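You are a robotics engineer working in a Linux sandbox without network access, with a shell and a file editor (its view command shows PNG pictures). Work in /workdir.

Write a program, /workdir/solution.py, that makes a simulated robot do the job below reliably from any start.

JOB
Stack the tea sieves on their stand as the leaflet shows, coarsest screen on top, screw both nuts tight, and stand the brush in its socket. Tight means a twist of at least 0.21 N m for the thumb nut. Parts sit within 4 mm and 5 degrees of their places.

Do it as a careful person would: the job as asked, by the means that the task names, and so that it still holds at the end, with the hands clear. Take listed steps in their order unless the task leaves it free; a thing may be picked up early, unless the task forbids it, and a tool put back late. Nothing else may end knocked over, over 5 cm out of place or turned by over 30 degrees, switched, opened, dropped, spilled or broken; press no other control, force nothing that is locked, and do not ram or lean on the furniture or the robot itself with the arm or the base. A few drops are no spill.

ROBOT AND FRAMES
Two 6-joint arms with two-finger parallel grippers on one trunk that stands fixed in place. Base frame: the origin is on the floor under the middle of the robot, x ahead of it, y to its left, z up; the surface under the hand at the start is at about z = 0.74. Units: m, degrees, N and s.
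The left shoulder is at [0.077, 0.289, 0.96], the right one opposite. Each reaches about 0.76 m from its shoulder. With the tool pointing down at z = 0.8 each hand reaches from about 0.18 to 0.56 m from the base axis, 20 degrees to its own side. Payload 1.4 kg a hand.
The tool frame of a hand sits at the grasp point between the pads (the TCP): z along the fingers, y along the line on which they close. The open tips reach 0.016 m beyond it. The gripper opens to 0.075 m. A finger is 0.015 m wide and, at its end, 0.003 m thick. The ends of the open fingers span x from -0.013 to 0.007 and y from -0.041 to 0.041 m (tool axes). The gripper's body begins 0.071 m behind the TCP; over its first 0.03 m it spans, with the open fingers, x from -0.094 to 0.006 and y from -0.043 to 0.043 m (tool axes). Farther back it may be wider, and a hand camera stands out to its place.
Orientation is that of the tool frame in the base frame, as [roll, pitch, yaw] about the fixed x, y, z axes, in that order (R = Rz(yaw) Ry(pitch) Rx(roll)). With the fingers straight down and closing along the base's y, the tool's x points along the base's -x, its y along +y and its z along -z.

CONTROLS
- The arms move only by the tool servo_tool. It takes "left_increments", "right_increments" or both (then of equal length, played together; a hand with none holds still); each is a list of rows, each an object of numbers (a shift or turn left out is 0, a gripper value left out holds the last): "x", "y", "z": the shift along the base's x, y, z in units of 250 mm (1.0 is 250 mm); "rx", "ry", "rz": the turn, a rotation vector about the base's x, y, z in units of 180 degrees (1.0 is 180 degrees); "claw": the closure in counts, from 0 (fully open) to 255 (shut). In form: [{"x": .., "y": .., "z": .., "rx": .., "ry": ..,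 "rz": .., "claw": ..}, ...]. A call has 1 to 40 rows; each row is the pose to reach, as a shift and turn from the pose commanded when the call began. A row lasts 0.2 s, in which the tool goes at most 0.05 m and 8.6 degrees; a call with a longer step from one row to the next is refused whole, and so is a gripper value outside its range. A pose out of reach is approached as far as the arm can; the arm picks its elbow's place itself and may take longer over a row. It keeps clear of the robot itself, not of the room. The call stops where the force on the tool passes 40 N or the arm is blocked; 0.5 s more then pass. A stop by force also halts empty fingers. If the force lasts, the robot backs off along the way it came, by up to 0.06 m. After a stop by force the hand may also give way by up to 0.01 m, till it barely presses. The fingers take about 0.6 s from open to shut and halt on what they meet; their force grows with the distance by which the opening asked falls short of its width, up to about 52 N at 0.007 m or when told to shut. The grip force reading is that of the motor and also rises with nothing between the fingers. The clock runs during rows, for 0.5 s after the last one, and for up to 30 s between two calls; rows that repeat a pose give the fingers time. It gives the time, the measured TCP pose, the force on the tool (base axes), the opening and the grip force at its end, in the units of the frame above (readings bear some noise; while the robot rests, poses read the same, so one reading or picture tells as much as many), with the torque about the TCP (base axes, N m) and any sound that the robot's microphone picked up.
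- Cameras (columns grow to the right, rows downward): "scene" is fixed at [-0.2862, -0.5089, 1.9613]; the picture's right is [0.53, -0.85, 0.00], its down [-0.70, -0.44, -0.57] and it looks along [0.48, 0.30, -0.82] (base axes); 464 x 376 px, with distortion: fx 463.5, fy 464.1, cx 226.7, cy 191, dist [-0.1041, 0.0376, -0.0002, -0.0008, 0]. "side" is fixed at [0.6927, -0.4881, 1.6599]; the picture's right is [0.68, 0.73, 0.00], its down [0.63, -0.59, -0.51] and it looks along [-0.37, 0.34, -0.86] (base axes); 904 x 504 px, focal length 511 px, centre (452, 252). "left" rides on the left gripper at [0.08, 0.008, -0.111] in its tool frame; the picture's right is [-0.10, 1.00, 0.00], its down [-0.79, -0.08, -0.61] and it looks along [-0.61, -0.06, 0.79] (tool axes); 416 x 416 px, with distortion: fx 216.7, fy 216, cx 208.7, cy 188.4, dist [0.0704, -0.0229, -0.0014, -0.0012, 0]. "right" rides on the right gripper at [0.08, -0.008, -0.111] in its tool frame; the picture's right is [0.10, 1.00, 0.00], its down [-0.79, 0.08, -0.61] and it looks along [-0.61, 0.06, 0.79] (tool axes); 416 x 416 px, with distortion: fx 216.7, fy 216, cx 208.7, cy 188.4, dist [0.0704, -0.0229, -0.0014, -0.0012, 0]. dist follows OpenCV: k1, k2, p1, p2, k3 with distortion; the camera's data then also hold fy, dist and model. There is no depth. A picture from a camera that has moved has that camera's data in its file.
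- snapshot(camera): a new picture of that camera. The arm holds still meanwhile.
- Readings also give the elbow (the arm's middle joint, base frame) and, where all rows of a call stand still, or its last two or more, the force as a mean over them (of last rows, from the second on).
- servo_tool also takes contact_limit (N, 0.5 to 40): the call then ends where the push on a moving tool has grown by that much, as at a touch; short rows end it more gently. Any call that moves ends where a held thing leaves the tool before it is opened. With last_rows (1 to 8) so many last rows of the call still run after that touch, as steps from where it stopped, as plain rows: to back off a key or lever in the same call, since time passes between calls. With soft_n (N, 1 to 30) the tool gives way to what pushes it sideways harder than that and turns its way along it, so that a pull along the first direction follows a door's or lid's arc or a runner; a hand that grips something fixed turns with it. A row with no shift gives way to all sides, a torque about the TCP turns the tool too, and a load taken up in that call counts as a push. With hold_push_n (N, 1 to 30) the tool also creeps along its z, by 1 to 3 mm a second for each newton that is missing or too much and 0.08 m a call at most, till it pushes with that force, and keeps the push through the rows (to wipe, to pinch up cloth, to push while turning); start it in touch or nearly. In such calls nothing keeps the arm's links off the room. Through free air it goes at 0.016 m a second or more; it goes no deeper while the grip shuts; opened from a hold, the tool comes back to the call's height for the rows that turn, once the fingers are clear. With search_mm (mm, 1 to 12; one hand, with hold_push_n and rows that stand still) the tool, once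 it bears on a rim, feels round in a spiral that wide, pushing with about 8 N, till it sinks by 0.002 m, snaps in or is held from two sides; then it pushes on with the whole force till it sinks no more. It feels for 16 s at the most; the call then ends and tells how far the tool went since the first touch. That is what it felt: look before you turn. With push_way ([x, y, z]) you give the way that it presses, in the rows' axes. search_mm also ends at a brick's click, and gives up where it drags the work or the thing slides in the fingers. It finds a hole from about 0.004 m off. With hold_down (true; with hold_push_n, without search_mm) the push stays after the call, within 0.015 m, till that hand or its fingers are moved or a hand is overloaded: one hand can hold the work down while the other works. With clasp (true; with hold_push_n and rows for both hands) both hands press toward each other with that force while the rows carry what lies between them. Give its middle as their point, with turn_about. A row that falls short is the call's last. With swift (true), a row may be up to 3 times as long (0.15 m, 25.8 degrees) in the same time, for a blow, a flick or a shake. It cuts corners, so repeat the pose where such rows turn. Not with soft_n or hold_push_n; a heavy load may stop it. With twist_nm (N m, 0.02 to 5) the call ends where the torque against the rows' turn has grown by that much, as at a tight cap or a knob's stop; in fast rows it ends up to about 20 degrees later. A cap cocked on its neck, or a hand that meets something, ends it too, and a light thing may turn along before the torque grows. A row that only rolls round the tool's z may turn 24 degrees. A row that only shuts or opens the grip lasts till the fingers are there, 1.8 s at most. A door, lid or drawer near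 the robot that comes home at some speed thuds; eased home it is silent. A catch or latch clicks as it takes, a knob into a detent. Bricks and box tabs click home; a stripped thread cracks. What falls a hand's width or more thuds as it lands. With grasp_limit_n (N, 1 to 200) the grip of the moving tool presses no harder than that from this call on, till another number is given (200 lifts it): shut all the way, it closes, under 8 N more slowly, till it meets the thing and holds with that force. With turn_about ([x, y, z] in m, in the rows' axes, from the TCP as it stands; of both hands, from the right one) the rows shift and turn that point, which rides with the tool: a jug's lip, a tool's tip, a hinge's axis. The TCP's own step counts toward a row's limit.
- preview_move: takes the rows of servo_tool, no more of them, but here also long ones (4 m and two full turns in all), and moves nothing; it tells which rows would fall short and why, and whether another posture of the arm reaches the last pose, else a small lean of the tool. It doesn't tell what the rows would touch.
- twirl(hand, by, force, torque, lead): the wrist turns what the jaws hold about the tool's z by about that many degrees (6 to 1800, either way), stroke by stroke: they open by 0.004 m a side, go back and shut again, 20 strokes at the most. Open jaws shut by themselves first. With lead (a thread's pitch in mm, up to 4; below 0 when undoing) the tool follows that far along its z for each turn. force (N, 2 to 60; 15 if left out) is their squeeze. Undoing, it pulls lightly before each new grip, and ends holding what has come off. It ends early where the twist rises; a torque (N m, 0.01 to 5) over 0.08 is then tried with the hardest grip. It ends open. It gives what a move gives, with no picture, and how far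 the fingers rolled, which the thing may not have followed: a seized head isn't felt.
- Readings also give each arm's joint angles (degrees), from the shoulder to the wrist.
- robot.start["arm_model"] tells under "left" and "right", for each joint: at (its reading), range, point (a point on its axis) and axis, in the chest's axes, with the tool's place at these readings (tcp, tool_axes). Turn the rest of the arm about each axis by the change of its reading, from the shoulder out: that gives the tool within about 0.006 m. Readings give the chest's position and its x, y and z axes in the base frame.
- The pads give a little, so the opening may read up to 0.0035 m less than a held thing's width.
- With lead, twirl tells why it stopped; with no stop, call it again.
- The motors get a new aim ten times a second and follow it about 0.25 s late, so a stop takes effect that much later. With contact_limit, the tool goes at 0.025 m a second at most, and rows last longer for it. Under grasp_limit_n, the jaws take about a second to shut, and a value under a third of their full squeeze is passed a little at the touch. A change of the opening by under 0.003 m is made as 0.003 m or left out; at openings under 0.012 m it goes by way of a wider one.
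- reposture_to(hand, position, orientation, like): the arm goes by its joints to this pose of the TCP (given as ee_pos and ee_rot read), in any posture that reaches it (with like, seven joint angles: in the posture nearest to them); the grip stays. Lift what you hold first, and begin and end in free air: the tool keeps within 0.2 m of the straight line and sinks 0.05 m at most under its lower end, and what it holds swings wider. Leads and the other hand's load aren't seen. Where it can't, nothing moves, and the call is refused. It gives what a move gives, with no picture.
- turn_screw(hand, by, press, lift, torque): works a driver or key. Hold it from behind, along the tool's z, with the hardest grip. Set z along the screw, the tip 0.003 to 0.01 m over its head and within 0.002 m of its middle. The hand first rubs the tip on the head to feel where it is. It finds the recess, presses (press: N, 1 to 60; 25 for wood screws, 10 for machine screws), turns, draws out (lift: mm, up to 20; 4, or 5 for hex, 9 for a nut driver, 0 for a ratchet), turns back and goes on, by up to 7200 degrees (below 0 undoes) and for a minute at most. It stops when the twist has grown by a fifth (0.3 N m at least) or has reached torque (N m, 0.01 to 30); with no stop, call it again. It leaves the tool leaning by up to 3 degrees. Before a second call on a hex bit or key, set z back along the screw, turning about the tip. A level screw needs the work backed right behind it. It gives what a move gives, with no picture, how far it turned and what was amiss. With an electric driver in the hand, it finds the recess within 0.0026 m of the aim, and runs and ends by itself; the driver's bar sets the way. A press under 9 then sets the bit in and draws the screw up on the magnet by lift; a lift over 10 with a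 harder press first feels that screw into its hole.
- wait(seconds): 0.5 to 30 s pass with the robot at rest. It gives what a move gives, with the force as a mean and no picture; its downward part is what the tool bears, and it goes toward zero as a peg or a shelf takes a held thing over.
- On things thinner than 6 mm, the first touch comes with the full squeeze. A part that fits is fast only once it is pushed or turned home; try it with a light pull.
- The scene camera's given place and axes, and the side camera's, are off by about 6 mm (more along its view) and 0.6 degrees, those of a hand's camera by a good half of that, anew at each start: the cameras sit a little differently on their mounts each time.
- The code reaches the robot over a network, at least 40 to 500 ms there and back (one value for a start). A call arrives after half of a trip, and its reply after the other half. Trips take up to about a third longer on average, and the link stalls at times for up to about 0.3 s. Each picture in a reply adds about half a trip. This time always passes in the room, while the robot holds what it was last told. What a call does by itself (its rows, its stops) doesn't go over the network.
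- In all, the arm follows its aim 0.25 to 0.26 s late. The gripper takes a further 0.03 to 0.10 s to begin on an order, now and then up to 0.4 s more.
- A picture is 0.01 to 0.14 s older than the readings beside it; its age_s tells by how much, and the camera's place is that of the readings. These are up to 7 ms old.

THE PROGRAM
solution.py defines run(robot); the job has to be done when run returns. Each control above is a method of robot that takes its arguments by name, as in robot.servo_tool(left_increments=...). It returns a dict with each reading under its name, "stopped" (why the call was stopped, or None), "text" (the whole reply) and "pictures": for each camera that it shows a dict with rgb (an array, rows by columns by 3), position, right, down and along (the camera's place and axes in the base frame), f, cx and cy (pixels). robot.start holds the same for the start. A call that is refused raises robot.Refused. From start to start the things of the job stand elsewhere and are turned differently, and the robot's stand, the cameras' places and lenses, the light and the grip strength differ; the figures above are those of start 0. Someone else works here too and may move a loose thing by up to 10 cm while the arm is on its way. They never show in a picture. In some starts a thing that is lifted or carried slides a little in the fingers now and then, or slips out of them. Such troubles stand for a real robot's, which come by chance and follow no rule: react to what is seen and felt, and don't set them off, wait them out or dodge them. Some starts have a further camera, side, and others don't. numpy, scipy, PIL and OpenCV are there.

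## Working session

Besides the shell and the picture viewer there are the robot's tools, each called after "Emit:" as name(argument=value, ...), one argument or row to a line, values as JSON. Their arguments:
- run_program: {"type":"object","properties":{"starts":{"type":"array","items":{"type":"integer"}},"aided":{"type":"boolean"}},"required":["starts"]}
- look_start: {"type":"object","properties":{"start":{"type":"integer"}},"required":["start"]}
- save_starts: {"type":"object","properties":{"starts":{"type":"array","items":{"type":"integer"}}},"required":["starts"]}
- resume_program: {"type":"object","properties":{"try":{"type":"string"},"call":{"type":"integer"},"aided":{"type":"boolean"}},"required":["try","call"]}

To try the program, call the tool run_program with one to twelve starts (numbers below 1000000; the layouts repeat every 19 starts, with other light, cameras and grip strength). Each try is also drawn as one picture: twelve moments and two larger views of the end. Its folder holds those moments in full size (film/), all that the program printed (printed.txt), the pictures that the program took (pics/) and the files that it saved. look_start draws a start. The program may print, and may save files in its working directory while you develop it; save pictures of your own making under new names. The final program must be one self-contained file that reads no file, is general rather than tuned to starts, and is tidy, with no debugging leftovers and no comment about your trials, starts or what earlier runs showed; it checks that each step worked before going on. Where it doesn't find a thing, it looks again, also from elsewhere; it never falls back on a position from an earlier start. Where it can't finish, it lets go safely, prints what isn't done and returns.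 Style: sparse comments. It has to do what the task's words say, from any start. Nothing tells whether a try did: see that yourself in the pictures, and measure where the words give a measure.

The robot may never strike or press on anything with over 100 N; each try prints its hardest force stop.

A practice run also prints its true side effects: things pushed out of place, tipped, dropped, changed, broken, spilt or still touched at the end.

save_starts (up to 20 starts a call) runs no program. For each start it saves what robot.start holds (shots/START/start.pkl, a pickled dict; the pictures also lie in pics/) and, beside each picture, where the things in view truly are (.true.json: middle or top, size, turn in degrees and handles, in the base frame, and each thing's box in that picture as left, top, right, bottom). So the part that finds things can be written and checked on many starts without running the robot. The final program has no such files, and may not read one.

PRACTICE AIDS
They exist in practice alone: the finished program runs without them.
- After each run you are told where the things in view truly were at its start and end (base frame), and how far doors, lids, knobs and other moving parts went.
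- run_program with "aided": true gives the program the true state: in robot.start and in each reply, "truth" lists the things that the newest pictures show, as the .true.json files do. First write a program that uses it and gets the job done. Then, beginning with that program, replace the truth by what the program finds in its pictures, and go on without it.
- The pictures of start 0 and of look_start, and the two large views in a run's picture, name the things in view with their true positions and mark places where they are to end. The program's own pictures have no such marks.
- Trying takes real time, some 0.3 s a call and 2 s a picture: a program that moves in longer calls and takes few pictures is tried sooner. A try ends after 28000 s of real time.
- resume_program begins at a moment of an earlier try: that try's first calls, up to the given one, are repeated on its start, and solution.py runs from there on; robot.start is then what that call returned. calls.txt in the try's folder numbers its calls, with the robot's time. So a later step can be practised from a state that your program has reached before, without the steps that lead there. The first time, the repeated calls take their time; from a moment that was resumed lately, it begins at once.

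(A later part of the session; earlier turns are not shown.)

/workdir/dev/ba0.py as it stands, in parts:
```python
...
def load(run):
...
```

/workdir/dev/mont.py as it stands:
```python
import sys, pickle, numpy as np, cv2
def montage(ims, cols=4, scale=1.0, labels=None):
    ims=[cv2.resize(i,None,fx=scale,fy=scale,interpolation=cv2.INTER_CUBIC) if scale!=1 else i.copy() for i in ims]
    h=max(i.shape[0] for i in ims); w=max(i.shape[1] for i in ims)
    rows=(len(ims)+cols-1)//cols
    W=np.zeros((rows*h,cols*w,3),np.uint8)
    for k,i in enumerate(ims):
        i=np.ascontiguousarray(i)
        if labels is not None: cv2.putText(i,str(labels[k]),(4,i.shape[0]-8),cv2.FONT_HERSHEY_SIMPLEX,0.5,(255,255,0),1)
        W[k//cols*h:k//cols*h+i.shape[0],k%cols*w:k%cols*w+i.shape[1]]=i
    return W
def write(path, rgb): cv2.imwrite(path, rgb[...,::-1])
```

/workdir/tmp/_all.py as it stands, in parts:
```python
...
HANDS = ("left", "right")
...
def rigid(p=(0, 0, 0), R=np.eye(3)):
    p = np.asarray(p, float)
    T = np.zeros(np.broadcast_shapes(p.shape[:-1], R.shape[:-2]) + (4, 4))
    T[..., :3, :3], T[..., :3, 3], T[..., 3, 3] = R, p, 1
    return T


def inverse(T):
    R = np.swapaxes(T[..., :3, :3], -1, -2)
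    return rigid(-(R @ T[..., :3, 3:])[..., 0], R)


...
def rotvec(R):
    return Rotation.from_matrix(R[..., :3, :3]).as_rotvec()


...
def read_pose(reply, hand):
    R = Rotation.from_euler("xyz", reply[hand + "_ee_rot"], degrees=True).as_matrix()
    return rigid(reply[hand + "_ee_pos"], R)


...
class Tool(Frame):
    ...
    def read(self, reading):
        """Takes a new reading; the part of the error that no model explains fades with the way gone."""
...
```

```bash
cd /workdir; cat src/e_plan.py src/f_hand.py src/g_job.py
```

```text
# ---------------------------------------------------------------- room for the hands

def hand_balls(opening):
    """Balls (x, y, z, radius) that fill the fingers, the gripper's body, the wrist and the camera."""
    balls = []
    for z, back, r, n in ((0.0145, -0.004, 0.0017, 2), (0.009, -0.01, 0.002, 3), (0.003, -0.016, 0.0022, 4),
                          (-0.004, -0.022, 0.0027, 5), (-0.012, -0.028, 0.0035, 5), (-0.021, -0.035, 0.005, 5),
                          (-0.032, -0.048, 0.007, 5), (-0.044, -0.08, 0.01, 5)):
        balls += [(x, s * (opening / 2 + r), z, r) for x in np.linspace(back + r, FINGER_FRONT - r, n) for s in (1, -1)]
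    root = max(opening / 2 + 0.01, 0.031)
    balls += [(x, y, -0.06, 0.014) for x in np.linspace(-0.083, -0.005, 5) for y in (root, -root)]
    balls += [(x, 0, -0.06, 0.014) for x in (-0.083, -0.063)]
    balls += [(x, y, -0.086, 0.018) for x in np.linspace(-0.079, -0.009, 4) for y in (-0.028, 0, 0.028)]
    balls += [(-0.044, 0, z, r) for z, r in ((-0.125, 0.034), (-0.166, 0.04), (-0.21, 0.045))]
    balls += [(x, 0, -0.123, 0.01) for x in (0.0, 0.02, 0.04, 0.06)]
    balls += [(0.086, y, -0.12, 0.016) for y in (0.008, -0.008)]
    return np.array(balls)


def load_balls(thing, grip):
    """Balls that fill a held thing, in the tool's frame; grip is the thing's pose there."""
    balls = np.concatenate([solid.balls() for solid in thing.shape.solids if solid.balls().size])
    return np.c_[apply(grip, balls[:, :3]), balls[:, 3]]


def placed(poses, balls):
    return balls[:, :3] @ np.swapaxes(poses[:, :3, :3], 1, 2) + poses[:, None, :3, 3]


class Room:
    """Where a hand can be: joint limits and the gaps to the table, the parts and what stands behind them."""

    def __init__(self, world, hand, opening, load=None, without=()):
        self.tool, self.balls = world.tools[hand], hand_balls(opening)
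        self.bulky = self.balls[self.balls[:, 3] > 0.008]
        if load is not None:
            self.balls = np.r_[self.balls, load]
        self.things = [(inverse(thing.pose()), thing.shape) for thing in world.things
                       if thing.ever and thing not in without and not isinstance(thing.parent, Tool)]
        self.back = world.back

    def ease(self, poses):
        """Degrees to the nearest joint limit, or millimetres to where the arm thinks that it meets its plinth."""
        q = self.tool.joints_for(poses)
        margins = np.degrees(np.minimum(q - JOINT_LOW, JOINT_HIGH - q))
        margins[:, 2] *= np.minimum(np.abs(margins[:, 2]) / 50, 1)
        ease = margins.min(1)
        near = (ease > -5) & (poses[:, 0, 3] < 0.35)
        gap = PLINTH.distance(placed(forward(self.tool.hand, q[near]), self.bulky)) - self.bulky[:, 3]
        ease[near] = np.minimum(ease[near], 1000 * gap.min(1))
        return ease

    def gaps(self, poses, balls=None):
        """The gap around each ball at each pose, up to 0.03."""
        balls = self.balls if balls is None else balls
        p = placed(poses, balls)
        floor = TABLE + np.where(balls[:, 3] > 0.008, 0.012, 0.002)
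        gap = np.minimum(p[..., 2] - floor, self.back + 0.3 * (p[..., 2] - TABLE) - p[..., 0])
        near = p[..., 0] < 0.24
        gap[near] = np.minimum(gap[near], PLINTH.distance(p[near]) + 0.004)
        for to_thing, shape in self.things:
            local, reach = apply(to_thing, p), balls[:, 3] + 0.03
            near = (local[..., 2] < shape.height + reach) & (np.hypot(local[..., 0], local[..., 1]) < shape.radius + reach)
            if near.any():
                gap[near] = np.minimum(gap[near], np.min([s.distance(local[near]) for s in shape.solids], 0))
        return np.minimum(gap - balls[:, 3], 0.03)

    def gap(self, poses):
        return self.gaps(poses).min(1)

    def route(self, start, goal, margin=0.015):
        """Poses to pass from start to goal, joined by free straight ways, or None."""
        ends = np.array([start, goal])
        end_gap, least_ease = self.gap(ends), min(1.0, self.ease(ends).min() - 0.5)

        def free(poses):
            away = np.linalg.norm(poses[:, None, :3, 3] - ends[:, :3, 3], axis=-1)
            need = np.minimum((end_gap - 0.002 + 0.08 * np.maximum(away - 0.03, 0)).min(1), margin)
            ok = self.ease(poses) > least_ease
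            ok[ok] = self.gap(poses[ok]) > need[ok]
            return ok

        def joined(A, B):
            way = between(A, B, 0.008)
            return free(way[::-5]).all() and free(way).all()

        if joined(start, goal):
            return [goal]
        nodes = []
        for end, other in (ends, ends[::-1]):
            home = unit((arm_base(self.tool.hand) - end[:3, 3]) * (1, 1, 0))
            tipped = Rotation.from_rotvec(np.cross(UP, home) * 0.25).as_matrix() @ end[:3, :3]
            shifts = [np.zeros(3)] + [turn(2, a) @ home * d for a in np.radians([0, 30, -30, 60, -60, 95, -95])
                                      for d in (0.06, 0.13)]
            for up, shift, R in itertools.product((0, 0.02, 0.05, 0.09, 0.14, 0.19), shifts,
                                                  (end[:3, :3], other[:3, :3], tipped)):
                nodes.append(rigid(end[:3, 3] + up * UP + shift, R))
        nodes = np.array(nodes)
        nodes = np.r_[ends, nodes[free(nodes)]]
        angle = np.arccos(np.clip((np.einsum("aij,bij->ab", nodes[:, :3, :3], nodes[:, :3, :3]) - 1) / 2, -1, 1))
        length = np.linalg.norm(nodes[:, None, :3, 3] - nodes[:, :3, 3], axis=-1) + 0.1 * angle
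        cramped = 1 + 60 * (0.03 - self.gap(nodes))
        cost = np.where(angle < 2.4, length * (cramped[:, None] + cramped) / 2 + 0.04, np.inf)
        checked = set()
        for _ in range(400):
            before = dijkstra(cost, indices=1, return_predecessors=True)[1]
            if before[0] < 0:
                return None
            path = [0]
            while path[-1] != 1:
                path.append(before[path[-1]])
            for a, b in zip(path, path[1:]):
                if (a, b) not in checked:
                    if not joined(nodes[a], nodes[b]):
                        # Ways much like a blocked one are tried later.
                        alike = np.exp(-(length[a][:, None] + length[b]) / 0.06)
                        cost += 0.1 * (alike + alike.T)
                        cost[a, b] = cost[b, a] = np.inf
                        break
                    checked.add((a, b))
            else:
                return list(nodes[path[1:]])
        return None

    def worth(self, poses, heights, watched):
        """How comfortable it is to come straight down to each pose, with a point of the tool's frame in clear sight.

        Below 0 it can't be done."""
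        ease = np.min([self.ease(raised(poses, h)) for h in (min(heights), max(heights))], 0)
        worth = np.minimum((ease - 1) / 12, 1)
        bulk = np.clip((-self.balls[:, 2] - 0.02) / 0.035, 0, 1)
        for h in heights:
            ok = worth > 0
            room = (self.gaps(raised(poses[ok], h)) - 0.0005 - 0.0035 * bulk) / (0.002 + 0.02 * bulk)
            worth[ok] = np.minimum(worth[ok], room.min(1))
        sight = np.linspace(self.tool.camera.local[:3, 3], watched, 9)[:-3]
        ok = worth > 0
        worth[ok] *= 0.4 + 20 * np.maximum(self.gaps(raised(poses[ok], heights[1]), np.c_[sight, np.zeros(6)]).min(1), 0)
        return worth


# ---------------------------------------------------------------- moving a hand

STIFFNESS = np.array([80, 80, 80, 12, 12, 12])
FRICTION = np.radians([0.12, 0.28, 0.1, 0.18, 0.2, 0.2])
WEIGHTS = {"pan": 1.8, "ring": 1.8, "lid": 1.5, "bar": 0.5, "nut": 0.6}
SLIDE = spread((1.0, 0.2, 1.0), (0.5, 1.5, 0.5))


class Trouble(Exception):
    """A step didn't work."""


class Hand:
    """One arm, moved by the true poses of its tool."""

    def __init__(self, robot, world, name):
        self.robot, self.world, self.name, self.tool = robot, world, name, world.tools[name]
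        self.aim, self.reply = self.tool.reading, robot.start
        self.load = None

    def pose(self):
        return self.tool.pose()

    def room(self, opening=None, without=()):
        load = load_balls(self.load, self.load.local) if self.load else None
        return Room(self.world, self.name, self.tool.opening if opening is None else opening, load, without)

    def play(self, aims, openings=None, **options):
        """Runs through commanded poses; tells whether it got to the last one."""
        if not isinstance(openings, list):
            openings = [openings] * len(aims)
        steps = [(T, opening) for A, B, opening in zip([self.aim, *aims], aims, openings)
                 for T in between(A, B, 0.045, 8.2)]
        aims, openings = zip(*steps)
        for first in range(0, len(aims), 40):
            rows = []
            for T, opening in zip(aims[first:first + 40], openings[first:]):
                step = np.r_[(T - self.aim)[:3, 3] / 0.25, rotvec(T @ inverse(self.aim)) / np.pi]
                rows.append(dict(zip(("x", "y", "z", "rx", "ry", "rz"), step.tolist())))
                if opening is not None:
                    rows[-1]["claw"] = int(round(255 * (1 - min(opening, OPEN) / OPEN)))
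            self.reply = self.robot.servo_tool(**{self.name + "_increments": rows}, **options)
            self.tool.opening = self.reply[self.name + "_grip_width"]
            self.tool.read(read_pose(self.reply, self.name))
            self.aim = T
            if self.reply["stopped"] or any("out of reach" in key for key in self.reply):
                self.aim = self.tool.reading
                return False
        return True

    def sag(self, q):
        if self.load is None:
            return 0.0
        z = (forward(self.name, q + 1e-4 * np.eye(7, 6)) @ self.load.local)[:, 2, 3]
        return WEIGHTS.get(self.load.name, 0.2) * (z[:6] - z[6]) / 1e-4 / STIFFNESS

    def command(self, T, near=False):
        """The pose to command so as to get to T. On a short way part of the joints' present lag stays."""
        q = self.tool.joints_for(T)
        aim = q + self.sag(q)
        if near:
            now = joints(self.name, self.aim)
            aim += 0.6 * np.clip(now - self.tool.parent.q - self.sag(q), -0.015, 0.015)
            aim += FRICTION * np.tanh((aim - now) / 0.004)
        return forward(self.name, np.clip(aim, JOINT_LOW + 0.005, JOINT_HIGH - 0.005))

    def glide(self, T, step=0.01, opening=None, **options):
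        way = between(self.aim, self.command(T, near=True), step, 7)
        return self.play([*way, way[-1]], opening, **options)

    def miss(self, T):
        return T[:3, 3] - self.pose()[:3, 3]

    def lower(self, T, within=0.001, tries=3):
        """Comes down to T and nudges the tool sideways, never back up, as the joints lag otherwise on that way."""
        for _ in range(tries):
            miss = self.miss(T)
            if np.hypot(miss[0], miss[1]) < within and miss[2] > -0.002:
                return
            if not self.glide(raised(T, -max(miss[2], 0)), 0.007):
                raise Trouble("the %s hand was stopped coming down" % self.name)

    def travel(self, T, opening=None, route=None):
        route = route or self.room(max(self.tool.opening, opening or 0)).route(self.pose(), T)
        if route is None:
            raise Trouble("no free way for the %s hand" % self.name)
        aims, last = [], self.aim
        for via in route:
            way = between(last, self.command(via), 0.022 if self.load else 0.03, 7.5)
            aims, last = aims + [*way, way[-1], way[-1]], way[-1]
        if not self.play(aims[:-1], opening):
            raise Trouble("the %s hand was stopped on its way" % self.name)

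    def grip(self, opening, force=200):
        self.play([self.aim] * 2, opening, grasp_limit_n=force)

    def take(self, thing):
        thing.shape, self.load = SHAPES[thing.name], thing
        thing.move_to(self.tool, spread(0, 0))
        self.loosen(spread((2, 1.5, 1.5), (2.5, 3, 3)))

    def loosen(self, covariance):
        """Allows for the load having moved in the grip, by a twist in the tool's frame."""
        G = adjoint(inverse(self.load.local))
        self.load.doubt(G @ covariance @ G.T)

    def look(self):
        if self.load:
            self.loosen(SLIDE)
        shot = self.robot.snapshot(camera=self.name)["pictures"][self.name]
        picture = self.world.picture(self.name, shot)
        self.world.track(picture)
        return picture


# ---------------------------------------------------------------- grips and seats

PLATE, PITCH, SKIRT, LEDGE = 0.01, 0.034, 0.008, 0.011
RIMS = PLATE + 0.03 + PITCH * np.arange(4)
BAR_SEAT, STUD_TIP, SOCKET_FLOOR, SOCKET_TOP = 0.147, 0.17, 0.0105, 0.0343
TIP = np.array([0.001, 0.0, 0.016])
AZIMUTHS = np.radians(np.arange(-170, 181, 10))


class Grasp:
    """The tool's pose on an upright part, its tips depth below a point, and the width that it should then read."""

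    def __init__(self, point, depth, tilt, width, liking=0.0):
        tip = np.array(point) - (0.4 * depth * np.tan(np.radians(22 - tilt)), 0, depth)
        self.pose = rigid(tip, pointing(0, tilt)) @ rigid(-TIP)
        self.width, self.opening, self.liking = width, width + 0.018, liking - abs(tilt - 20) / 40


def grasps(name):
    top, tilts = SHAPES[name].height, (5, 14, 22, 30, 36, 42)
    if name in ("pan", "ring"):
        return [Grasp((0, side * 0.049, top), 0.017, tilt, 0.004) for tilt in tilts for side in (1, -1)]
    if name.endswith("screen"):
        return [Grasp((0, 0, top), 0.014, tilt, 0.0126) for tilt in tilts]
    if name == "lid":
        return [Grasp((0, 0, top), 0.017, tilt, 0.0152) for tilt in tilts]
    if name == "bar":
        return [Grasp((x, 0, top), 0.0085, tilt, 0.038, -3 * abs(x)) for tilt in tilts for x in (-0.025, 0, -0.05, 0.025)]
    if name == "nut":
        return [Grasp((0, 0, top), 0.011, tilt, 0.029) for tilt in (-15, -5) + tilts]
    return [Grasp((0, 0, 0.06), 0.016, tilt, 0.0136, tilt / 40 - 0.5) for tilt in (-20, -10, 20, 30, 42, 48, 54, 60)]


class Seat:
    """Where a part belongs on the stand, and how far above that it begins to enter; it is centred on the part below."""

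    def __init__(self, stand, z, entry, at=(0, 0), below=None):
        self.stand, self.local, self.entry, self.below = stand, rigid((*at, z)), entry, below

    def pose(self):
        T = self.stand.pose() @ self.local
        if self.below is None:
            return T
        off = apply(inverse(T), self.below.place()) * (1, 1, 0)
        return T @ rigid(off - unit(off) * min(np.linalg.norm(off), 0.0003))

    def offset(self, thing):
        return inverse(self.pose()) @ thing.pose()


def turnings(thing):
    return rigid(R=turn(2, AZIMUTHS if thing.shape.round else np.array([0, np.pi])))


def upright(T):
    return rigid(T[:3, 3], turn(2, yaw_of(T)))


def nearest_turning(thing, base, grip, near):
    """The tool's pose that has the thing at base, with the bearing nearest to that of the pose near."""
    T = base @ grip
    if thing.shape.round:
        M = base[:3, :3].T @ near[:3, :3] @ grip[:3, :3].T
        return base @ rigid(R=turn(2, np.arctan2(M[1, 0] - M[0, 1], M[0, 0] + M[1, 1]))) @ grip
    return T if T[:3, 1] @ near[:3, 1] > 0 else base @ rigid(R=turn(2, np.pi)) @ grip


# ---------------------------------------------------------------- the job

VIEWS = (((0.38, 0.12, 1.0), -35, 15), ((0.3, 0.12, 0.98), 0, 0), ((0.37, 0.36, 1.0), 5, 12),
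         ((0.25, 0.14, 0.97), -70, 0), ((0.25, 0.33, 1.0), -10, 3), ((0.46, 0.22, 0.98), -15, 25))
PARK = ((0.28, 0.42, 1.0), -10, 10)


def view_pose(hand, view):
    p, azimuth, tilt = view
    return rigid(np.multiply(p, (1, SIDE[hand.name], 1)), pointing(azimuth * SIDE[hand.name], tilt))


class Job:
    def __init__(self, robot):
        self.world = World(robot.start)
        self.hands = [Hand(robot, self.world, name) for name in HANDS]
        self.stand = self.world.stand

    def steps(self):
        stand, pan, *rings, fine, medium, coarse, lid, bar, _, _, _ = self.world.things
        yield pan, Seat(stand, PLATE, 0.005)
        below = pan
        for rim_height, ring, sieve in zip(RIMS, rings, (fine, medium, coarse)):
            yield ring, Seat(stand, rim_height - SKIRT, SKIRT, below=below)
            yield sieve, Seat(stand, rim_height - SKIRT + LEDGE, 0.042 - LEDGE, below=ring)
            below = ring
        yield lid, Seat(stand, RIMS[3] - SKIRT, SKIRT, below=below)
        yield bar, Seat(stand, BAR_SEAT, STUD_TIP - BAR_SEAT)

    def survey(self):
        for view in VIEWS:
            for hand in self.hands:
                hand.travel(None, route=[view_pose(hand, view)])
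                self.world.discover(hand.look())
                if all(thing.known for thing in self.world.things):
                    return

    def make_way_for(self, hand):
        for other in self.hands:
            if other is not hand and np.linalg.norm(other.miss(view_pose(other, PARK))) > 0.03:
                other.travel(view_pose(other, PARK))

    def options(self, hand, thing, base, grip, opening, heights):
        """Tool poses that have the thing at base, and what each is worth."""
        poses = base @ turnings(thing) @ grip
        without = () if np.allclose(base[:3, 3], thing.place()) else (thing,)
        worth = Room(self.world, hand.name, opening, without=without).worth(
            poses, heights, apply(inverse(grip), UP * min(thing.shape.height, 0.04)))
        facing = unit(-poses[:, :2, 0]) @ unit(base[:2, 3] - arm_base(hand.name)[:2])
        return poses, np.where(worth > 0, worth + 0.3 * (1 + facing), -9)

    def choose(self, thing, seat):
        best = (0, None, None, None)
        for hand, grasp in itertools.product(self.hands, grasps(thing.name)):
            picks, a = self.options(hand, thing, upright(thing.pose()), grasp.pose, grasp.opening, (0, 0.015, 0.04))
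            if a.max() > 0:
                _, b = self.options(hand, thing, seat.pose(), grasp.pose, grasp.opening, np.linspace(0, seat.entry + 0.025, 3))
                worth = 2 + min(a.max(), b.max()) + 0.3 * b.max() + grasp.liking
                if worth > best[0]:
                    best = (worth, hand, grasp, picks[a.argmax()])
        return best[1:]

    def pick(self, hand, thing, grasp, near):
        def target(height):
            return raised(nearest_turning(thing, upright(thing.pose()), grasp.pose, near), height)

        hand.travel(target(0.04), grasp.opening)
        hand.look()
        hand.lower(target(0.02), 0.003, 2)
        hand.look()
        hand.lower(target(0), 0.0015)
        hand.grip(0, 30)
        hand.take(thing)
        hand.travel(None, route=[raised(hand.pose(), 0.035)])
        hand.look()

    def carry(self, hand, seat, grasp):
        thing = hand.load
        poses, worth = self.options(hand, thing, seat.pose(), inverse(thing.local), grasp.opening,
                                    np.linspace(0, seat.entry + 0.025, 3))
        for k in np.argsort(-worth)[:6]:
            over = raised(poses[k], seat.entry + 0.025)
            route = hand.room().route(hand.pose(), over) if worth[k] > 0 else None
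            if route:
                return hand.travel(over, route=route)
        raise Trouble("no way to carry the %s" % thing.name)

    def insert(self, hand, seat):
        thing, near = hand.load, hand.pose()

        def target(height):
            return raised(nearest_turning(thing, seat.pose(), inverse(thing.local), near), height)

        hand.look()
        hand.lower(target(seat.entry + 0.012), 0.002, 2)
        hand.look()
        hand.lower(target(seat.entry + 0.004), 0.0006, 5)
        hand.glide(target(-0.004), 0.004)
        for _ in range(2):
            if hand.miss(target(0))[2] > -0.0015:
                return True
            self.wiggle(hand)
        return hand.miss(target(0))[2] > -0.0015

    def wiggle(self, hand):
        base, aims = hand.aim, []
        for a in np.linspace(0, 6 * np.pi, 25)[1:]:
            size = min(a / 8, 1, (6 * np.pi - a) / 3)
            aims.append(shifted(base, size * np.array([0.005 * np.cos(a), 0.005 * np.sin(a), -0.004])))
        hand.play(aims + [base])

    def release(self, hand, seat, grasp):
        thing = hand.load
        hand.grip(grasp.opening)
        hand.load = None
        thing.move_to(self.stand, spread((1.5, 1.5, 3), 2))
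        hand.travel(None, route=[raised(hand.pose(), 0.04)])
        hand.look()

    def fetch(self, thing, seat):
        hand, grasp, pose = self.choose(thing, seat)
        self.make_way_for(hand)
        self.pick(hand, thing, grasp, pose)
        self.carry(hand, seat, grasp)
        return hand, grasp

    def install(self, thing, seat):
        hand, grasp = self.fetch(thing, seat)
        self.insert(hand, seat)
        self.release(hand, seat, grasp)
```

```bash
cd /workdir; cat dev/devrun.py dev/spy.py dev/m1.py dev/m2.py; cat dev/rp.py; cat build.sh; ls runs | tail -30
```

```text
import pickle, io, time, traceback, sys
class Logged:
    def __init__(s, robot):
        s.robot, s.start, s.Refused, s.log, s.marks = robot, robot.start, robot.Refused, [('start', {}, robot.start)], {}
    def __getattr__(s, name):
        def call(**kw):
            r = getattr(s.robot, name)(**kw); s.log.append((name, kw, r)); return r
        return call
class _P(pickle.Pickler):
    def persistent_id(s, o):
        if isinstance(o, Logged) or type(o).__name__ == 'Replay': return ('robot',)
        if isinstance(o, type) and globals().get(o.__name__) is o and o.__name__ != 'Rotation': return ('class', o.__name__)
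        if isinstance(o, Shape):
            for k, v in SHAPES.items():
                if v is o: return ('shape', k)
def freeze(job):
    f = io.BytesIO(); _P(f).dump((job, RANDOM.bit_generator.state)); return f.getvalue()
def thaw(data, robot):
    class U(pickle.Unpickler):
        def persistent_load(s, i): return robot if i[0] == 'robot' else globals()[i[1]] if i[0] == 'class' else SHAPES[i[1]]
    job, RANDOM.bit_generator.state = U(io.BytesIO(data)).load()
    return job
def run(robot):
    R = Logged(robot); t0 = time.time()
    try: main(R)
    except Exception: traceback.print_exc(file=sys.stdout)
    finally:
        pickle.dump((R.log, R.marks), open('log.pkl', 'wb')); print('calls', len(R.log) - 1, 'real', round(time.time() - t0))
def mark(R, job):
    R.marks[len(R.log) - 1] = freeze(job); print('mark', len(R.log) - 1)
def resumed(R, run, call):
    return thaw(pickle.load(open(f'/workdir/runs/{run}/log.pkl', 'rb'))[1][call], R)


# ---- dev logging
def truth_near(hand, thing):
    tr = hand.robot.log[-1][2].get('truth') or []
    key = thing.name.split()[0]
    tr = [t for t in tr if key in t['name'] and 'tray' not in t['name']]
    if not tr: return None
    t = min(tr, key=lambda t: np.linalg.norm(np.array(t['centre']) - thing.place() - UP * thing.shape.height / 2))
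    return t['centre'], t['yaw'], t['tilt']
def _wrap(cls, name, after):
    f = getattr(cls, name)
    def g(*a, **k):
        r = f(*a, **k); after(r, *a, **k); return r
    setattr(cls, name, g)
def _n(hand): return len(hand.robot.log) - 1
def _q(t): return '%.2f%s' % (t.match.quality, '' if t.seen else '!') if t.match else '-'
def _off(seat, t):
    T = seat.offset(t); return '%s tilt %.1f' % (np.round(T[:3, 3] * 1e3, 1), tilt_of(T))
_wrap(Job, 'choose', lambda r, job, thing, seat: print(thing.name, r[0] and (r[0].name, np.round(r[1].pose[:3, 3] * 1e3).tolist(), round(180 - tilt_of(r[1].pose)), 'az', round(np.degrees(wrap(yaw_of(r[2]) - np.pi))))))
_wrap(Job, 'pick', lambda r, job, hand, thing, *a: print('  @%d held' % _n(hand), hand.tool.opening, _q(thing), np.round((inverse(thing.local) - a[0].pose)[:3, 3] * 1e3, 1) if not thing.shape.round else '', 'tilt %.1f' % tilt_of(thing.pose()), hand.reply[hand.name + '_ft_force']))
_wrap(Job, 'carry', lambda r, job, hand, seat, g: print('  @%d over' % _n(hand), _off(seat, hand.load), 'az', round(np.degrees(wrap(yaw_of(hand.pose()) - np.pi)))))
_wrap(Job, 'wiggle', lambda r, job, hand: print('  @%d wiggled' % _n(hand), truth_near(hand, hand.load), hand.reply[hand.name + '_ft_force']))
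_wrap(Job, 'insert', lambda r, job, hand, seat: print('  @%d in' % _n(hand), r, _off(seat, hand.load), _q(hand.load), _q(job.stand), truth_near(hand, hand.load), hand.reply[hand.name + '_ft_force']))
_wrap(Job, 'install', lambda r, job, t, seat: print('  @%d left' % _n(job.hands[0]), _off(seat, t), _q(t), _q(job.stand), truth_near(job.hands[0], t)))
def nut_test(R, job, nut, stud):
    seat = Seat(job.stand, 0.169, 0.001, STUDS[stud])
    hand, grasp = job.fetch(nut, seat); mark(R, job); job.insert(hand, seat); mark(R, job)
    axis = seat.pose()[:3, 3]; T0 = hand.pose(); h = hand.name
    def tell(w): print(w, truth_near(hand, nut), hand.reply[h + '_ft_force'], hand.reply[h + '_wrist_torque'], hand.tool.opening, hand.reply['stopped'], [(x['centre'][:2], x['yaw']) for x in hand.reply['truth'] if 'stand' in x['name']], hand.reply.get('sound'))
    arc = lambda a, b, dz: [hand.command(raised(turned_about(T0, axis, turn(2, np.radians(x))), dz)) for x in np.linspace(a, b, int(abs(b - a) / 7) + 2)[1:]]
    hand.play(arc(0, 35, -.004)); tell('undo')
    hand.play(arc(35, -35, -.004)); tell('first')
    for k in range(5):
        hand.grip(0.045); hand.play(arc(-35, 35, -.001)); tell('  back')
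        hand.grip(0, 15); hand.play(arc(35, -35, -.003)); tell('turn')
    hand.grip(0.045); hand.look(); mark(R, job)
def main(R):
    np.set_printoptions(precision=3, suppress=True)
    job = Job(R); job.survey(); t = job.world.things
    if abs(R.start['truth'][0]['centre'][1] - 0.011) < 0.0006:
        for thing, seat in job.steps():
            mark(R, job); job.install(thing, seat)
        mark(R, job); return
    mark(R, job); job.install(t[12], Seat(job.stand, SOCKET_FLOOR, SOCKET_TOP - SOCKET_FLOOR, SOCKET))
    mark(R, job); job.install(t[9], Seat(job.stand, 0.147, 0.023))
    mark(R, job); nut_test(R, job, t[10], 1)
def main(R):
    np.set_printoptions(precision=1, suppress=True)
    job = resumed(R, '011_start12', 10); t = job.world.things; bar = t[9]
    seat = Seat(job.stand, 0.147, 0.023)
    hand = job.hands[0]; near = hand.pose()
    def holes():
        T = seat.offset(bar); p = apply(T, np.c_[STUDS, [0, 0]]); p = p[np.argsort(-p[:, 0])]
        return (p - np.c_[STUDS, [seat.entry] * 2]) * 1e3
    way = seat.pose()[:3, 1]
    for trial in range(12):
        mode = trial % 3
        def target(h, roll=0, off=0):
            T = raised(nearest_turning(bar, seat.pose(), inverse(bar.local), near), h)
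            return shifted(turned_about(T, raised(seat.pose(), h)[:3, 3], Rotation.from_rotvec(np.cross(UP, way) * np.radians(roll)).as_matrix()), way * off)
        hand.look(); e = seat.entry
        if mode == 0:
            hand.lower(target(e + .012), .002, 1); hand.lower(target(e + .002, 0, .001), .002, 1); out = [str(holes().ravel())]
            hand.play([hand.aim] * 2, hold_push_n=3, search_mm=4, push_way=[0, 0, -1]); out.append(str(holes().ravel()))
            out.append(' | '.join(l for l in hand.reply['text'].split('\n') if 'search' in l or 'stopped' in l or 'touch' in l)[:200]); hand.aim = hand.tool.reading
        else:
            s = 1 if mode == 1 else -1; roll = -9 * s
            hand.lower(target(e + .012, roll, s * .002), .002, 1); hand.lower(target(e + .004, roll, s * .002), .001, 2); out = [str(holes().ravel())]
            hand.glide(target(e - .003, roll, s * .002), .003); out.append(str(holes().ravel()))
            hand.glide(target(e - .004, roll, -s * .006), .002); out.append(str(holes().ravel()))
            hand.glide(target(e - .006, 0, -s * .004), .002); out.append(str(holes().ravel()))
        print(mode, ' '.join(out), truth_near(hand, bar), hand.reply[hand.name + '_ft_force'][2])
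        hand.travel(None, route=[raised(hand.pose(), .012), target(seat.entry + .025)])
"""Replays a run with its own solution.py: rp.py RUN [first call] [last call] [scale] -> tmp/a.png; env CODE=file replays other code."""
import sys,os,pickle,io,contextlib
sys.path.insert(0,'/workdir/dev')
from mont import montage, write
RUN=sys.argv[1]; arg=lambda k,d: float(sys.argv[k]) if len(sys.argv)>k else d
FIRST,LAST,SCALE=int(arg(2,0)),int(arg(3,1e6)),arg(4,1.3)
_src=open(os.environ.get('CODE',f'/workdir/runs/{RUN}/solution.py')).read()
exec(compile(_src,'solution.py','exec'))
np.set_printoptions(precision=2,suppress=True,linewidth=170)
_lib=open('/workdir/dev/lib.py').read(); exec(_lib[_lib.index('NAME='):])
LOG,MARKS=pickle.load(open(f'/workdir/runs/{RUN}/log.pkl','rb'))
class End(BaseException): pass
class Replay:
    Refused=type('Refused',(Exception,),{})
    def __init__(s): s.start=LOG[0][2]; s.log=[LOG[0]]; s.marks={}
    def __getattr__(s,name):
        def call(**kw):
            k=len(s.log)
            if k>=len(LOG) or k>LAST: raise End()
            if LOG[k][0]!=name: print('DIVERGED at',k,name,LOG[k][0]); raise End()
            s.log.append(LOG[k]); return LOG[k][2]
        return call
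R=Replay(); IMS=[]; LB=[]; SNAPS=[]
_track=World.track
def track(w,pic,*a,**k):
    r=_track(w,pic,*a,**k); k=len(R.log)-1; globals()['W']=w
    if k>=FIRST and LOG[k][0]=='snapshot':
        shot=LOG[k][2]['pictures'][LOG[k][1]['camera']]
        IMS.append(overlay(w,pic,shot['rgb'],SCALE,rows=262) if not os.environ.get('RAW') else cv2.resize((255*(shot['rgb'][:262]/255)**.7).astype(np.uint8),None,fx=SCALE,fy=SCALE,interpolation=cv2.INTER_CUBIC)); LB.append(k)
        if 'HOOK' in globals(): HOOK(w,pic,k)
        if os.environ.get('V'): print(' @',k,' '.join(f'{t.name}:{t.match.quality:.2f}/{t.match.likeness:.2f}/{t.match.surprise:.0f}/{t.match.count}{"" if t.seen else "!"}' for t in w.things if t.match and t.match.count))
    return r
World.track=track
if os.environ.get('HOOK'): exec(open(os.environ['HOOK']).read())
try:
    with contextlib.redirect_stdout(io.StringIO() if os.environ.get('Q') else sys.stdout): main(R)
except End: pass
except Trouble as e: print('Trouble',e)
if 'DONE' in globals(): DONE()
if IMS and not os.environ.get('NOPIC'): write('/workdir/tmp/a.png',montage(IMS[-int(os.environ.get('N',12)):],int(1700//(416*SCALE)),1,LB[-int(os.environ.get('N',12)):]))
#!/bin/sh
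# usage: build.sh out extra...
out=$1; shift
cat src/*.py "$@" > $out
002_start1
003_start1
004_start0
004_start16
004_start17
004_start2
004_start3
004_start5
004_start8
004_start9
005_start0
006_start0
007_start0
007_start12
008_start0
009_start0
009_start12
010_start12
011_start12
012_start12
```

```bash
cd /workdir; cat > tmp/x.py <<'E'
import pickle,numpy as np
LOG,M=pickle.load(open('runs/009_start12/log.pkl','rb'))
print(sorted(M))
for k in range(58,len(LOG)):
    n,kw,r=LOG[k]
    key=[x for x in kw if 'increments' in x]
    s=''
    if key:
        rows=kw[key[0]]; h=key[0].split('_')[0]; l=rows[-1]
        s=f"{h} n={len(rows)} d={np.round([l['x']*250,l['y']*250,l['z']*250],1)} r={np.round([l['rx']*180,l['ry']*180,l['rz']*180],1)} claw={l.get('claw')} pos={r[h+'_ee_pos']} rot={r[h+'_ee_rot']} F={r[h+'_ft_force']} w={r[h+'_grip_width']}"
    print(k,n,s,r.get('stopped'),[ (x,r[x]) for x in r if 'reach' in x])
E
python tmp/x.py; cat runs/009_start12/printed.txt | tail -30
```

```text
[18, 39, 65, 76, 86]
58 servo_tool left n=2 d=[-0.1 -0.8 -0.5] r=[ 0.1  0.  -0.2] claw=None pos=[0.4613, 0.0441, 0.9381] rot=[178.0, 26.2, 88.7] F=[-2.8, 0.7, -1.3] w=0.0372 None []
59 servo_tool left n=2 d=[-1.7 -0.1 -2.8] r=[ 0.1  0.4 -0.1] claw=None pos=[0.4597, 0.043, 0.9361] rot=[178.2, 26.2, 88.5] F=[6.6, -3.0, 1.4] w=0.0372 None []
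60 servo_tool left n=9 d=[ -0.6   0.9 -31.8] r=[0.1 0.2 0.2] claw=None pos=[0.4595, 0.0451, 0.931] rot=[176.3, 27.2, 87.9] F=[-8.0, 3.6, 6.4] w=0.0372 None []
61 servo_tool left n=25 d=[0. 0. 0.] r=[0. 0. 0.] claw=None pos=[0.4595, 0.043, 0.931] rot=[176.8, 28.1, 88.0] F=[-0.3, 1.0, 8.9] w=0.0372 None []
62 servo_tool left n=25 d=[0. 0. 0.] r=[0. 0. 0.] claw=None pos=[0.4602, 0.0421, 0.9312] rot=[176.3, 28.5, 87.9] F=[-3.2, 2.2, 6.9] w=0.0372 None []
63 servo_tool left n=2 d=[0. 0. 0.] r=[0. 0. 0.] claw=65 pos=[0.4613, 0.0415, 0.9333] rot=[175.9, 28.8, 87.7] F=[0.2, -1.2, 0.1] w=0.0562 None [('left hand out of reach, approached as far as the arm can', "row 1 (row 1: the arm can't take that pose from this posture; short by 0.0 m and 3.0 degrees)")]
64 servo_tool left n=3 d=[ 0.5  0.2 40. ] r=[ 0. -0.  0.] claw=None pos=[0.4594, 0.0439, 0.9413] rot=[176.5, 28.5, 88.0] F=[-0.4, 0.1, -0.7] w=0.0562 None []
65 snapshot  None []
66 servo_tool left n=15 d=[-215.3   -4.9 -160. ] r=[ 1.7  5.2 14.7] claw=95 pos=[0.2467, 0.0408, 0.7857] rot=[-178.2, 26.4, 105.0] F=[-0.1, 0.6, -1.0] w=0.0471 None []
67 snapshot  None []
68 servo_tool left n=2 d=[-1.9 -6.   0.4] r=[-0.1 -0.5 -0. ] claw=None pos=[0.2433, 0.0359, 0.7853] rot=[-178.1, 26.2, 105.0] F=[-0.3, 0.6, 0.1] w=0.0471 None []
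69 snapshot  None []
70 servo_tool left n=3 d=[  2.4  -2.3 -12.4] r=[-0.3 -0.6 -0. ] claw=None pos=[0.2463, 0.0325, 0.7777] rot=[-178.8, 26.7, 104.7] F=[-2.1, 3.1, 5.4] w=0.0471 None []
71 servo_tool left n=2 d=[ 0.2  2.8 -5.5] r=[ 0.1  0.  -0. ] claw=None pos=[0.2468, 0.0329, 0.7772] rot=[-178.7, 26.8, 104.8] F=[-0.7, 1.9, 11.5] w=0.0471 None []
72 servo_tool left n=2 d=[-0.5  2.5 -4.9] r=[ 0.2 -0.  -0.1] claw=None pos=[0.2465, 0.033, 0.7767] rot=[-178.3, 27.1, 105.0] F=[-1.5, 2.7, 16.9] w=0.0471 None []
73 servo_tool left n=2 d=[0. 0. 0.] r=[0. 0. 0.] claw=255 pos=[0.2448, 0.0294, 0.7767] rot=[-177.6, 28.1, 105.1] F=[-1.7, 3.1, 13.2] w=0.0281 None []
74 servo_tool left n=3 d=[-0.4 -5.8 22.2] r=[-2.   1.2 -0.3] claw=None pos=[0.2442, 0.0314, 0.7827] rot=[-177.2, 28.1, 105.3] F=[1.3, -1.8, -2.7] w=0.0281 None []
75 snapshot  None []
76 servo_tool left n=20 d=[217.6  91.7 152.7] r=[ 1.9 -4.2 -5. ] claw=None pos=[0.4448, 0.1226, 0.9331] rot=[-177.9, 26.2, 99.7] F=[-12.4, 2.3, -2.4] w=0.0281 None []
77 snapshot  None []
78 servo_tool left n=4 d=[17.  -2.1  2.2] r=[-0.3 -4.   0.3] claw=None pos=[0.4458, 0.1228, 0.9333] rot=[-177.9, 26.3, 100.2] F=[-3.4, 0.4, 3.2] w=0.0281 None []
79 servo_tool left n=4 d=[17.  -1.5  3.2] r=[-0.1 -4.1 -0.2] claw=None pos=[0.4465, 0.1232, 0.9326] rot=[-178.1, 26.2, 100.2] F=[-14.7, 2.3, -0.3] w=0.0281 None []
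80 snapshot  None []
81 servo_tool left n=4 d=[16.9 -1.4  4.2] r=[ 0.  -4.  -0.2] claw=None pos=[0.459, 0.1225, 0.9369] rot=[178.2, 26.7, 98.4] F=[-10.8, 1.1, 0.1] w=0.0281 None []
82 servo_tool left n=2 d=[ 5.4 -0.6  0.6] r=[-0.  -0.7 -0.3] claw=None pos=[0.4675, 0.1224, 0.9386] rot=[176.5, 26.7, 97.4] F=[-9.3, 2.1, 6.6] w=0.0281 None []
83 servo_tool left n=2 d=[-2.9 -0.9 -0.7] r=[-0.3  0.8 -0.2] claw=None pos=[0.4707, 0.1219, 0.9396] rot=[175.7, 27.1, 97.0] F=[-10.1, 1.8, 2.0] w=0.0281 None []
84 servo_tool left n=2 d=[-6.1 -0.6 -1.4] r=[-0.1  1.6 -0.2] claw=None pos=[0.4669, 0.1218, 0.9387] rot=[177.0, 26.9, 97.5] F=[-10.6, 2.7, 1.5] w=0.0281 None []
85 servo_tool left n=2 d=[-2.5 -0.5 -0.3] r=[-0.1  0.5 -0. ] claw=None pos=[0.4638, 0.1217, 0.9381] rot=[178.1, 26.8, 98.0] F=[-8.3, 1.3, 1.9] w=0.0281 None []
86 servo_tool left n=2 d=[ 0.9 -0.5 -3.6] r=[-0.1 -0.5  0. ] claw=None pos=[0.4634, 0.1217, 0.9378] rot=[178.0, 27.0, 97.9] F=[-4.6, 0.7, 6.3] w=0.0281 None []
  @65 left [ 3.3  2.4 24.5] tilt 3.5 0.36! 0.92 ([0.542, 0.044, 0.75], -92.0, 16)
mark 65
nut ('left', [-5.0, 0.0, 20.0], 22, 'az', -76)
  @75 held 0.0281 0.68  tilt 1.9 [1.3, -1.8, -2.7]
  @76 over [ -2.3 -18.9  -3.9] tilt 4.0 az -80
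mark 76
  @86 in True [-0.2 -1.1 -0.2] tilt 0.4 0.58! 0.90 ([0.461, 0.124, 0.915], 81.0, 1) [-4.6, 0.7, 6.3]
mark 86
Traceback (most recent call last):
  File "solution.py", line 1296, in run
    try: main(R)
         ~~~~^^^
  File "solution.py", line 1350, in main
    mark(R, job); nut_test(R, job, t[10], 1)
                  ~~~~~~~~^^^^^^^^^^^^^^^^^^
  File "solution.py", line 1335, in nut_test
    hand.play(arc(0, 35, -.004)); tell('undo')
    ~~~~~~~~~^^^^^^^^^^^^^^^^^^^
  File "solution.py", line 999, in play
    self.reply = self.robot.servo_tool(**{self.name + "_increments": rows}, **options)
                 ~~~~~~~~~~~~~~~~~~~~~^^^^^^^^^^^^^^^^^^^^^^^^^^^^^^^^^^^^^^^^^^^^^^^^
  File "solution.py", line 1278, in call
    r = getattr(s.robot, name)(**kw); s.log.append((name, kw, r)); return r
Refused: row 1 steps farther than a row can; nothing moved
calls 86 real 223
```

```bash
cd /workdir; cat > tmp/x.py <<'E'
import pickle,numpy as np,glob,collections
seen=collections.Counter()
for f in sorted(glob.glob('runs/*/log.pkl')):
    try: L=pickle.load(open(f,'rb'))
    except Exception as e: print(f,e); continue
    LOG=L[0] if isinstance(L,tuple) else L
    for k,e in enumerate(LOG):
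        r=e[2] if len(e)>2 else e[1]
        if not isinstance(r,dict): continue
        if r.get('stopped'):
            s=r['stopped'][:60]
            if seen[s]<1: print(f,k,'STOP',r['stopped'])
            seen[s]+=1
        for x in r:
            if 'reach' in x:
                s=r[x][10:50]
                if seen[s]<1: print(f,k,x,r[x])
                seen[s]+=1
LOG,M=pickle.load(open('runs/009_start12/log.pkl','rb'))
print(LOG[63][2]['text'])
print(LOG[62][2].keys())
E
python tmp/x.py; cat dev/lagdata.py
```

```text
runs/002_start1/log.pkl 3 left hand out of reach, approached as far as the arm can row 4 (row 4: joint 4 at its end (1 is at the shoulder); short by 0.011 m and 0.0 degrees)
runs/007_start12/log.pkl 54 left hand out of reach, approached as far as the arm can row 3 (row 3: the arm would meet the robot's body; short by 0.011 m and 0.0 degrees)
runs/007_start12/log.pkl 55 left hand out of reach, approached as far as the arm can row 1 (row 1: the arm would meet the robot's body; short by 0.006 m and 0.0 degrees)
runs/008_start0/log.pkl 7 every row is in reach 
runs/009_start12/log.pkl 63 left hand out of reach, approached as far as the arm can row 1 (row 1: the arm can't take that pose from this posture; short by 0.0 m and 3.0 degrees)
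runs/012_start12/log.pkl 4 STOP stopped in row 2 (left hand): it sank and bears again, or is held from two sides; the commanded pose is now the measured one
t: 112.0
left_ee_pos: [0.4613, 0.0415, 0.9333]
left_ee_rot: [175.9, 28.8, 87.7]
left_ft_force: [0.2, -1.2, 0.1]
left_mean force: [1.59, -0.63, 1.28]
left_wrist_torque: [0.0, 0.02, -0.01]
left_grip_width: 0.0562
left_grasp_force: 0.6
left_joint angles: [29.0, 35.3, 0.0, 69.6, 57.4, 66.6, -58.6]
left_elbow: [0.211, 0.2161, 1.1751]
left hand out of reach, approached as far as the arm can: row 1 (row 1: the arm can't take that pose from this posture; short by 0.0 m and 3.0 degrees)
right_ee_pos: [0.2817, -0.4205, 1.0003]
right_ee_rot: [-179.9, 8.2, -171.2]
right_ft_force: [0.3, -0.1, 0.4]
right_mean force: [-0.7, 0.54, -0.35]
right_wrist_torque: [-0.03, -0.01, -0.03]
right_grip_width: 0.0749
right_grasp_force: 0.0
right_joint angles: [-25.9, -2.5, 0.0, 101.5, 74.2, 85.5, -34.4]
right_elbow: [0.068, -0.304, 1.2241]
left joints allow a turn about the tool's z of: [50.0, -180.0]
chest position: [-0.0001, 0.0001, 0.96]
chest axes: [[1.0, 0.0, 0.0], [0.0, 1.0, 0.0], [0.0, 0.0, 1.0]]
dict_keys(['stopped', 'text', 't', 'left_ee_pos', 'left_ee_rot', 'left_ft_force', 'left_wrist_torque', 'left_grip_width', 'left_grasp_force', 'left_joint angles', 'left_elbow', 'right_ee_pos', 'right_ee_rot', 'right_ft_force', 'right_wrist_torque', 'right_grip_width', 'right_grasp_force', 'right_joint angles', 'right_elbow', "left joints allow a turn about the tool's z of", 'chest position', 'chest axes', 'truth', 'pictures'])
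exec(open('/workdir/dev/lib.py').read())
def lagdata(run):
    L=pickle.load(open(f'/workdir/runs/{run}/log.pkl','rb')); L=L[0] if isinstance(L,tuple) else L
    aim={h:read_pose(L[0][2],h) for h in HANDS}; out=[]
    for k,(n,kw,r) in enumerate(L):
        if n!='servo_tool': continue
        for h in HANDS:
            rows=kw.get(h+'_increments')
            if not rows: continue
            w=rows[-1]; g=lambda c: w.get(c,0)
            A=aim[h]; T=rigid(A[:3,3]+.25*np.array([g('x'),g('y'),g('z')]),Rotation.from_rotvec(np.pi*np.array([g('rx'),g('ry'),g('rz')])).as_matrix()@A[:3,:3])
            bad=r['stopped'] or any('out of reach' in x for x in r)
            aim[h]=read_pose(r,h) if bad else T
            out.append((k,h,joints(h,A),joints(h,T),joints(h,read_pose(r,h)),T,read_pose(r,h),r[h+'_ft_force'],bad,len(rows)))
    return out
if __name__=='__main__':
    for k,h,q0,q1,q,T,Rd,f,bad,n in lagdata(sys.argv[1]):
        if int(sys.argv[2])<=k<=int(sys.argv[3]): print(k,h[0],n,'dcmd',np.degrees(q1-q0),'lag',np.degrees(q1-q),'mm',(T-Rd)[:3,3]*1e3,f,'BAD' if bad else '')
```

```bash
cd /workdir; cat > tmp/x.py <<'E'
exec(open('/workdir/dev/lib.py').read())
import re
def go(run,a,b):
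    L=pickle.load(open(f'/workdir/runs/{run}/log.pkl','rb')); L=L[0] if isinstance(L,tuple) else L
    aim={h:read_pose(L[0][2],h) for h in HANDS}
    for k,(n,kw,r) in enumerate(L):
        if n!='servo_tool': continue
        for h in HANDS:
            rows=kw.get(h+'_increments')
            if not rows: continue
            key=[x for x in r if 'out of reach' in x and x.startswith(h)]
            w=rows[-1]
            if key: w=rows[int(re.match(r'row (\d+)',r[key[0]]).group(1))-1]
            g=lambda c: w.get(c,0)
            A=aim[h]; T=rigid(A[:3,3]+.25*np.array([g('x'),g('y'),g('z')]),Rotation.from_rotvec(np.pi*np.array([g('rx'),g('ry'),g('rz')])).as_matrix()@A[:3,:3])
            aim[h]=read_pose(r,h) if r['stopped'] else T
            if a<=k<=b: print(k,h,len(rows),'aim-read',np.round((T-read_pose(r,h))[:3,3]*1e3,1),np.round(np.degrees(rotvec(T@inverse(read_pose(r,h)))),1),r[h+'_ft_force'],r[key[0]] if key else '', 't',r['t'])
go('002_start1',0,10); print(); go('007_start12',50,62); print(); go('009_start12',58,80)
E
python tmp/x.py
```

```text
Traceback (most recent call last):
  File "/workdir/tmp/x.py", line 18, in <module>
    go('002_start1',0,10); print(); go('007_start12',50,62); print(); go('009_start12',58,80)
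    ~~^^^^^^^^^^^^^^^^^^^
  File "/workdir/tmp/x.py", line 6, in go
    for k,(n,kw,r) in enumerate(L):
          ^^^^^^^^
ValueError: too many values to unpack (expected 3)
```

```bash
cd /workdir; sed -i 's/for k,(n,kw,r) in enumerate(L):/for k,(n,kw,r,*_) in enumerate(L):/' tmp/x.py; python tmp/x.py
```

```text
1 right 6 aim-read [-1.7  0.2  0.4] [ 0.3 -0.3  0.1] [2.3, 2.0, 1.3]  t 1.8
3 left 6 aim-read [-6.8 -3.3  1.9] [ 1.6  4.  -0.1] [-11.6, 5.0, -7.6] row 4 (row 4: joint 4 at its end (1 is at the shoulder); short by 0.011 m and 0.0 degrees) t 3.2
5 left 5 aim-read [ 7.6 -7.3  1. ] [ 0.   0.1 -0.2] [7.1, -1.8, 2.2]  t 5.0
7 left 4 aim-read [ 7.  -8.   0.1] [0.4 0.  0.2] [1.5, 0.3, 0.9]  t 6.5
9 left 11 aim-read [ 8.6 -7.7  1.1] [ 0.4  0.2 -0.2] [-4.4, 0.8, -2.1]  t 9.3

51 left 12 aim-read [-1.2 -0.9 -1.5] [-0.   0.2 -0. ] [-5.8, 4.2, -2.1]  t 85.3
52 left 11 aim-read [-1.4  0.4 -2.6] [0.1 0.1 0.2] [0.1, 2.4, 1.5]  t 88.2
54 left 4 aim-read [ -0.7   0.3 -11.6] [ 0.3 -0.2  0.3] [0.5, -0.6, -0.4] row 3 (row 3: the arm would meet the robot's body; short by 0.011 m and 0.0 degrees) t 90.4
55 left 3 aim-read [ -1.    0.4 -17.5] [ 0.4 -0.3  0.4] [0.7, -0.8, 0.3] row 1 (row 1: the arm would meet the robot's body; short by 0.006 m and 0.0 degrees) t 91.4
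56 left 3 aim-read [ -1.4   0.6 -23.3] [ 0.5 -0.4  0.5] [0.5, 0.4, 0.7] row 1 (row 1: the arm would meet the robot's body; short by 0.006 m and 0.0 degrees) t 92.3
57 left 3 aim-read [ -1.8   0.7 -29. ] [ 0.7 -0.4  0.7] [-0.2, 0.7, 0.4] row 1 (row 1: the arm would meet the robot's body; short by 0.005 m and 0.0 degrees) t 93.3
59 left 6 aim-read [ -1.9   0.6 -34.8] [ 0.6 -0.4  0.7] [0.2, 0.1, 0.4] row 1 (row 1: the arm would meet the robot's body; short by 0.006 m and 0.0 degrees) t 95.2
60 left 4 aim-read [ -2.2   0.5 -44.7] [ 0.7 -0.5  0.7] [0.8, 0.7, 1.0] row 1 (row 1: the arm would meet the robot's body; short by 0.01 m and 0.0 degrees) t 96.1
61 left 4 aim-read [ -2.5   0.5 -54.4] [ 0.7 -0.5  0.8] [-0.2, 0.4, 0.2] row 1 (row 1: the arm would meet the robot's body; short by 0.01 m and 0.0 degrees) t 97.1
62 left 2 aim-read [ -2.   -0.2 -53.8] [ 0.7 -0.6  0.7] [-0.3, 0.7, 0.7]  t 99.6

58 left 2 aim-read [0.9 0.4 0.5] [-0.2 -0.3  0. ] [-2.8, 0.7, -1.3]  t 95.2
59 left 2 aim-read [ 0.8  1.4 -0.2] [-0.1 -0.1  0.2] [6.6, -3.0, 1.4]  t 96.3
60 left 9 aim-read [  0.4   0.1 -26.9] [1.  1.8 0.1] [-8.0, 3.6, 6.4]  t 99.0
61 left 25 aim-read [  0.4   2.2 -26.9] [1.9 1.3 0.2] [-0.3, 1.0, 8.9]  t 104.7
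62 left 25 aim-read [ -0.3   3.1 -27.1] [2.3 1.7 0. ] [-3.2, 2.2, 6.9]  t 110.5
63 left 2 aim-read [ -1.4   3.7 -29.2] [2.6 2.1 0.1] [0.2, -1.2, 0.1] row 1 (row 1: the arm can't take that pose from this posture; short by 0.0 m and 3.0 degrees) t 112.0
64 left 3 aim-read [1.  1.5 2.9] [2.3 1.5 0. ] [-0.4, 0.1, -0.7]  t 113.4
66 left 15 aim-read [-1.6 -0.2 -1.6] [2.  2.4 0.1] [-0.1, 0.6, -1.0]  t 118.2
68 left 2 aim-read [-0.2 -1.3 -0.8] [1.7 1.8 0.1] [-0.3, 0.6, 0.1]  t 119.8
70 left 3 aim-read [-0.8 -0.2 -5.6] [1.8 1.9 0.1] [-2.1, 3.1, 5.4]  t 121.6
71 left 2 aim-read [ -1.1   2.2 -10.7] [2.  1.8 0.1] [-0.7, 1.9, 11.5]  t 122.8
72 left 2 aim-read [ -1.3   4.6 -15.1] [ 2.6  1.5 -0. ] [-1.5, 2.7, 16.9]  t 123.9
73 left 2 aim-read [  0.4   8.2 -15.1] [3.7 1.2 0.2] [-1.7, 3.1, 13.2]  t 125.8
74 left 3 aim-read [0.7 0.4 1.1] [ 1.8  2.1 -0.2] [1.3, -1.8, -2.7]  t 127.2
76 left 20 aim-read [17.7  0.9  3.4] [ 1.7 -2.   0.1] [-12.4, 2.3, -2.4]  t 132.7
78 left 4 aim-read [33.7 -1.4  5.4] [ 1.5 -6.  -0. ] [-3.4, 0.4, 3.2]  t 134.9
79 left 4 aim-read [50.  -3.3  9.3] [ 1.2 -9.9 -0.2] [-14.7, 2.3, -0.3]  t 136.5
```

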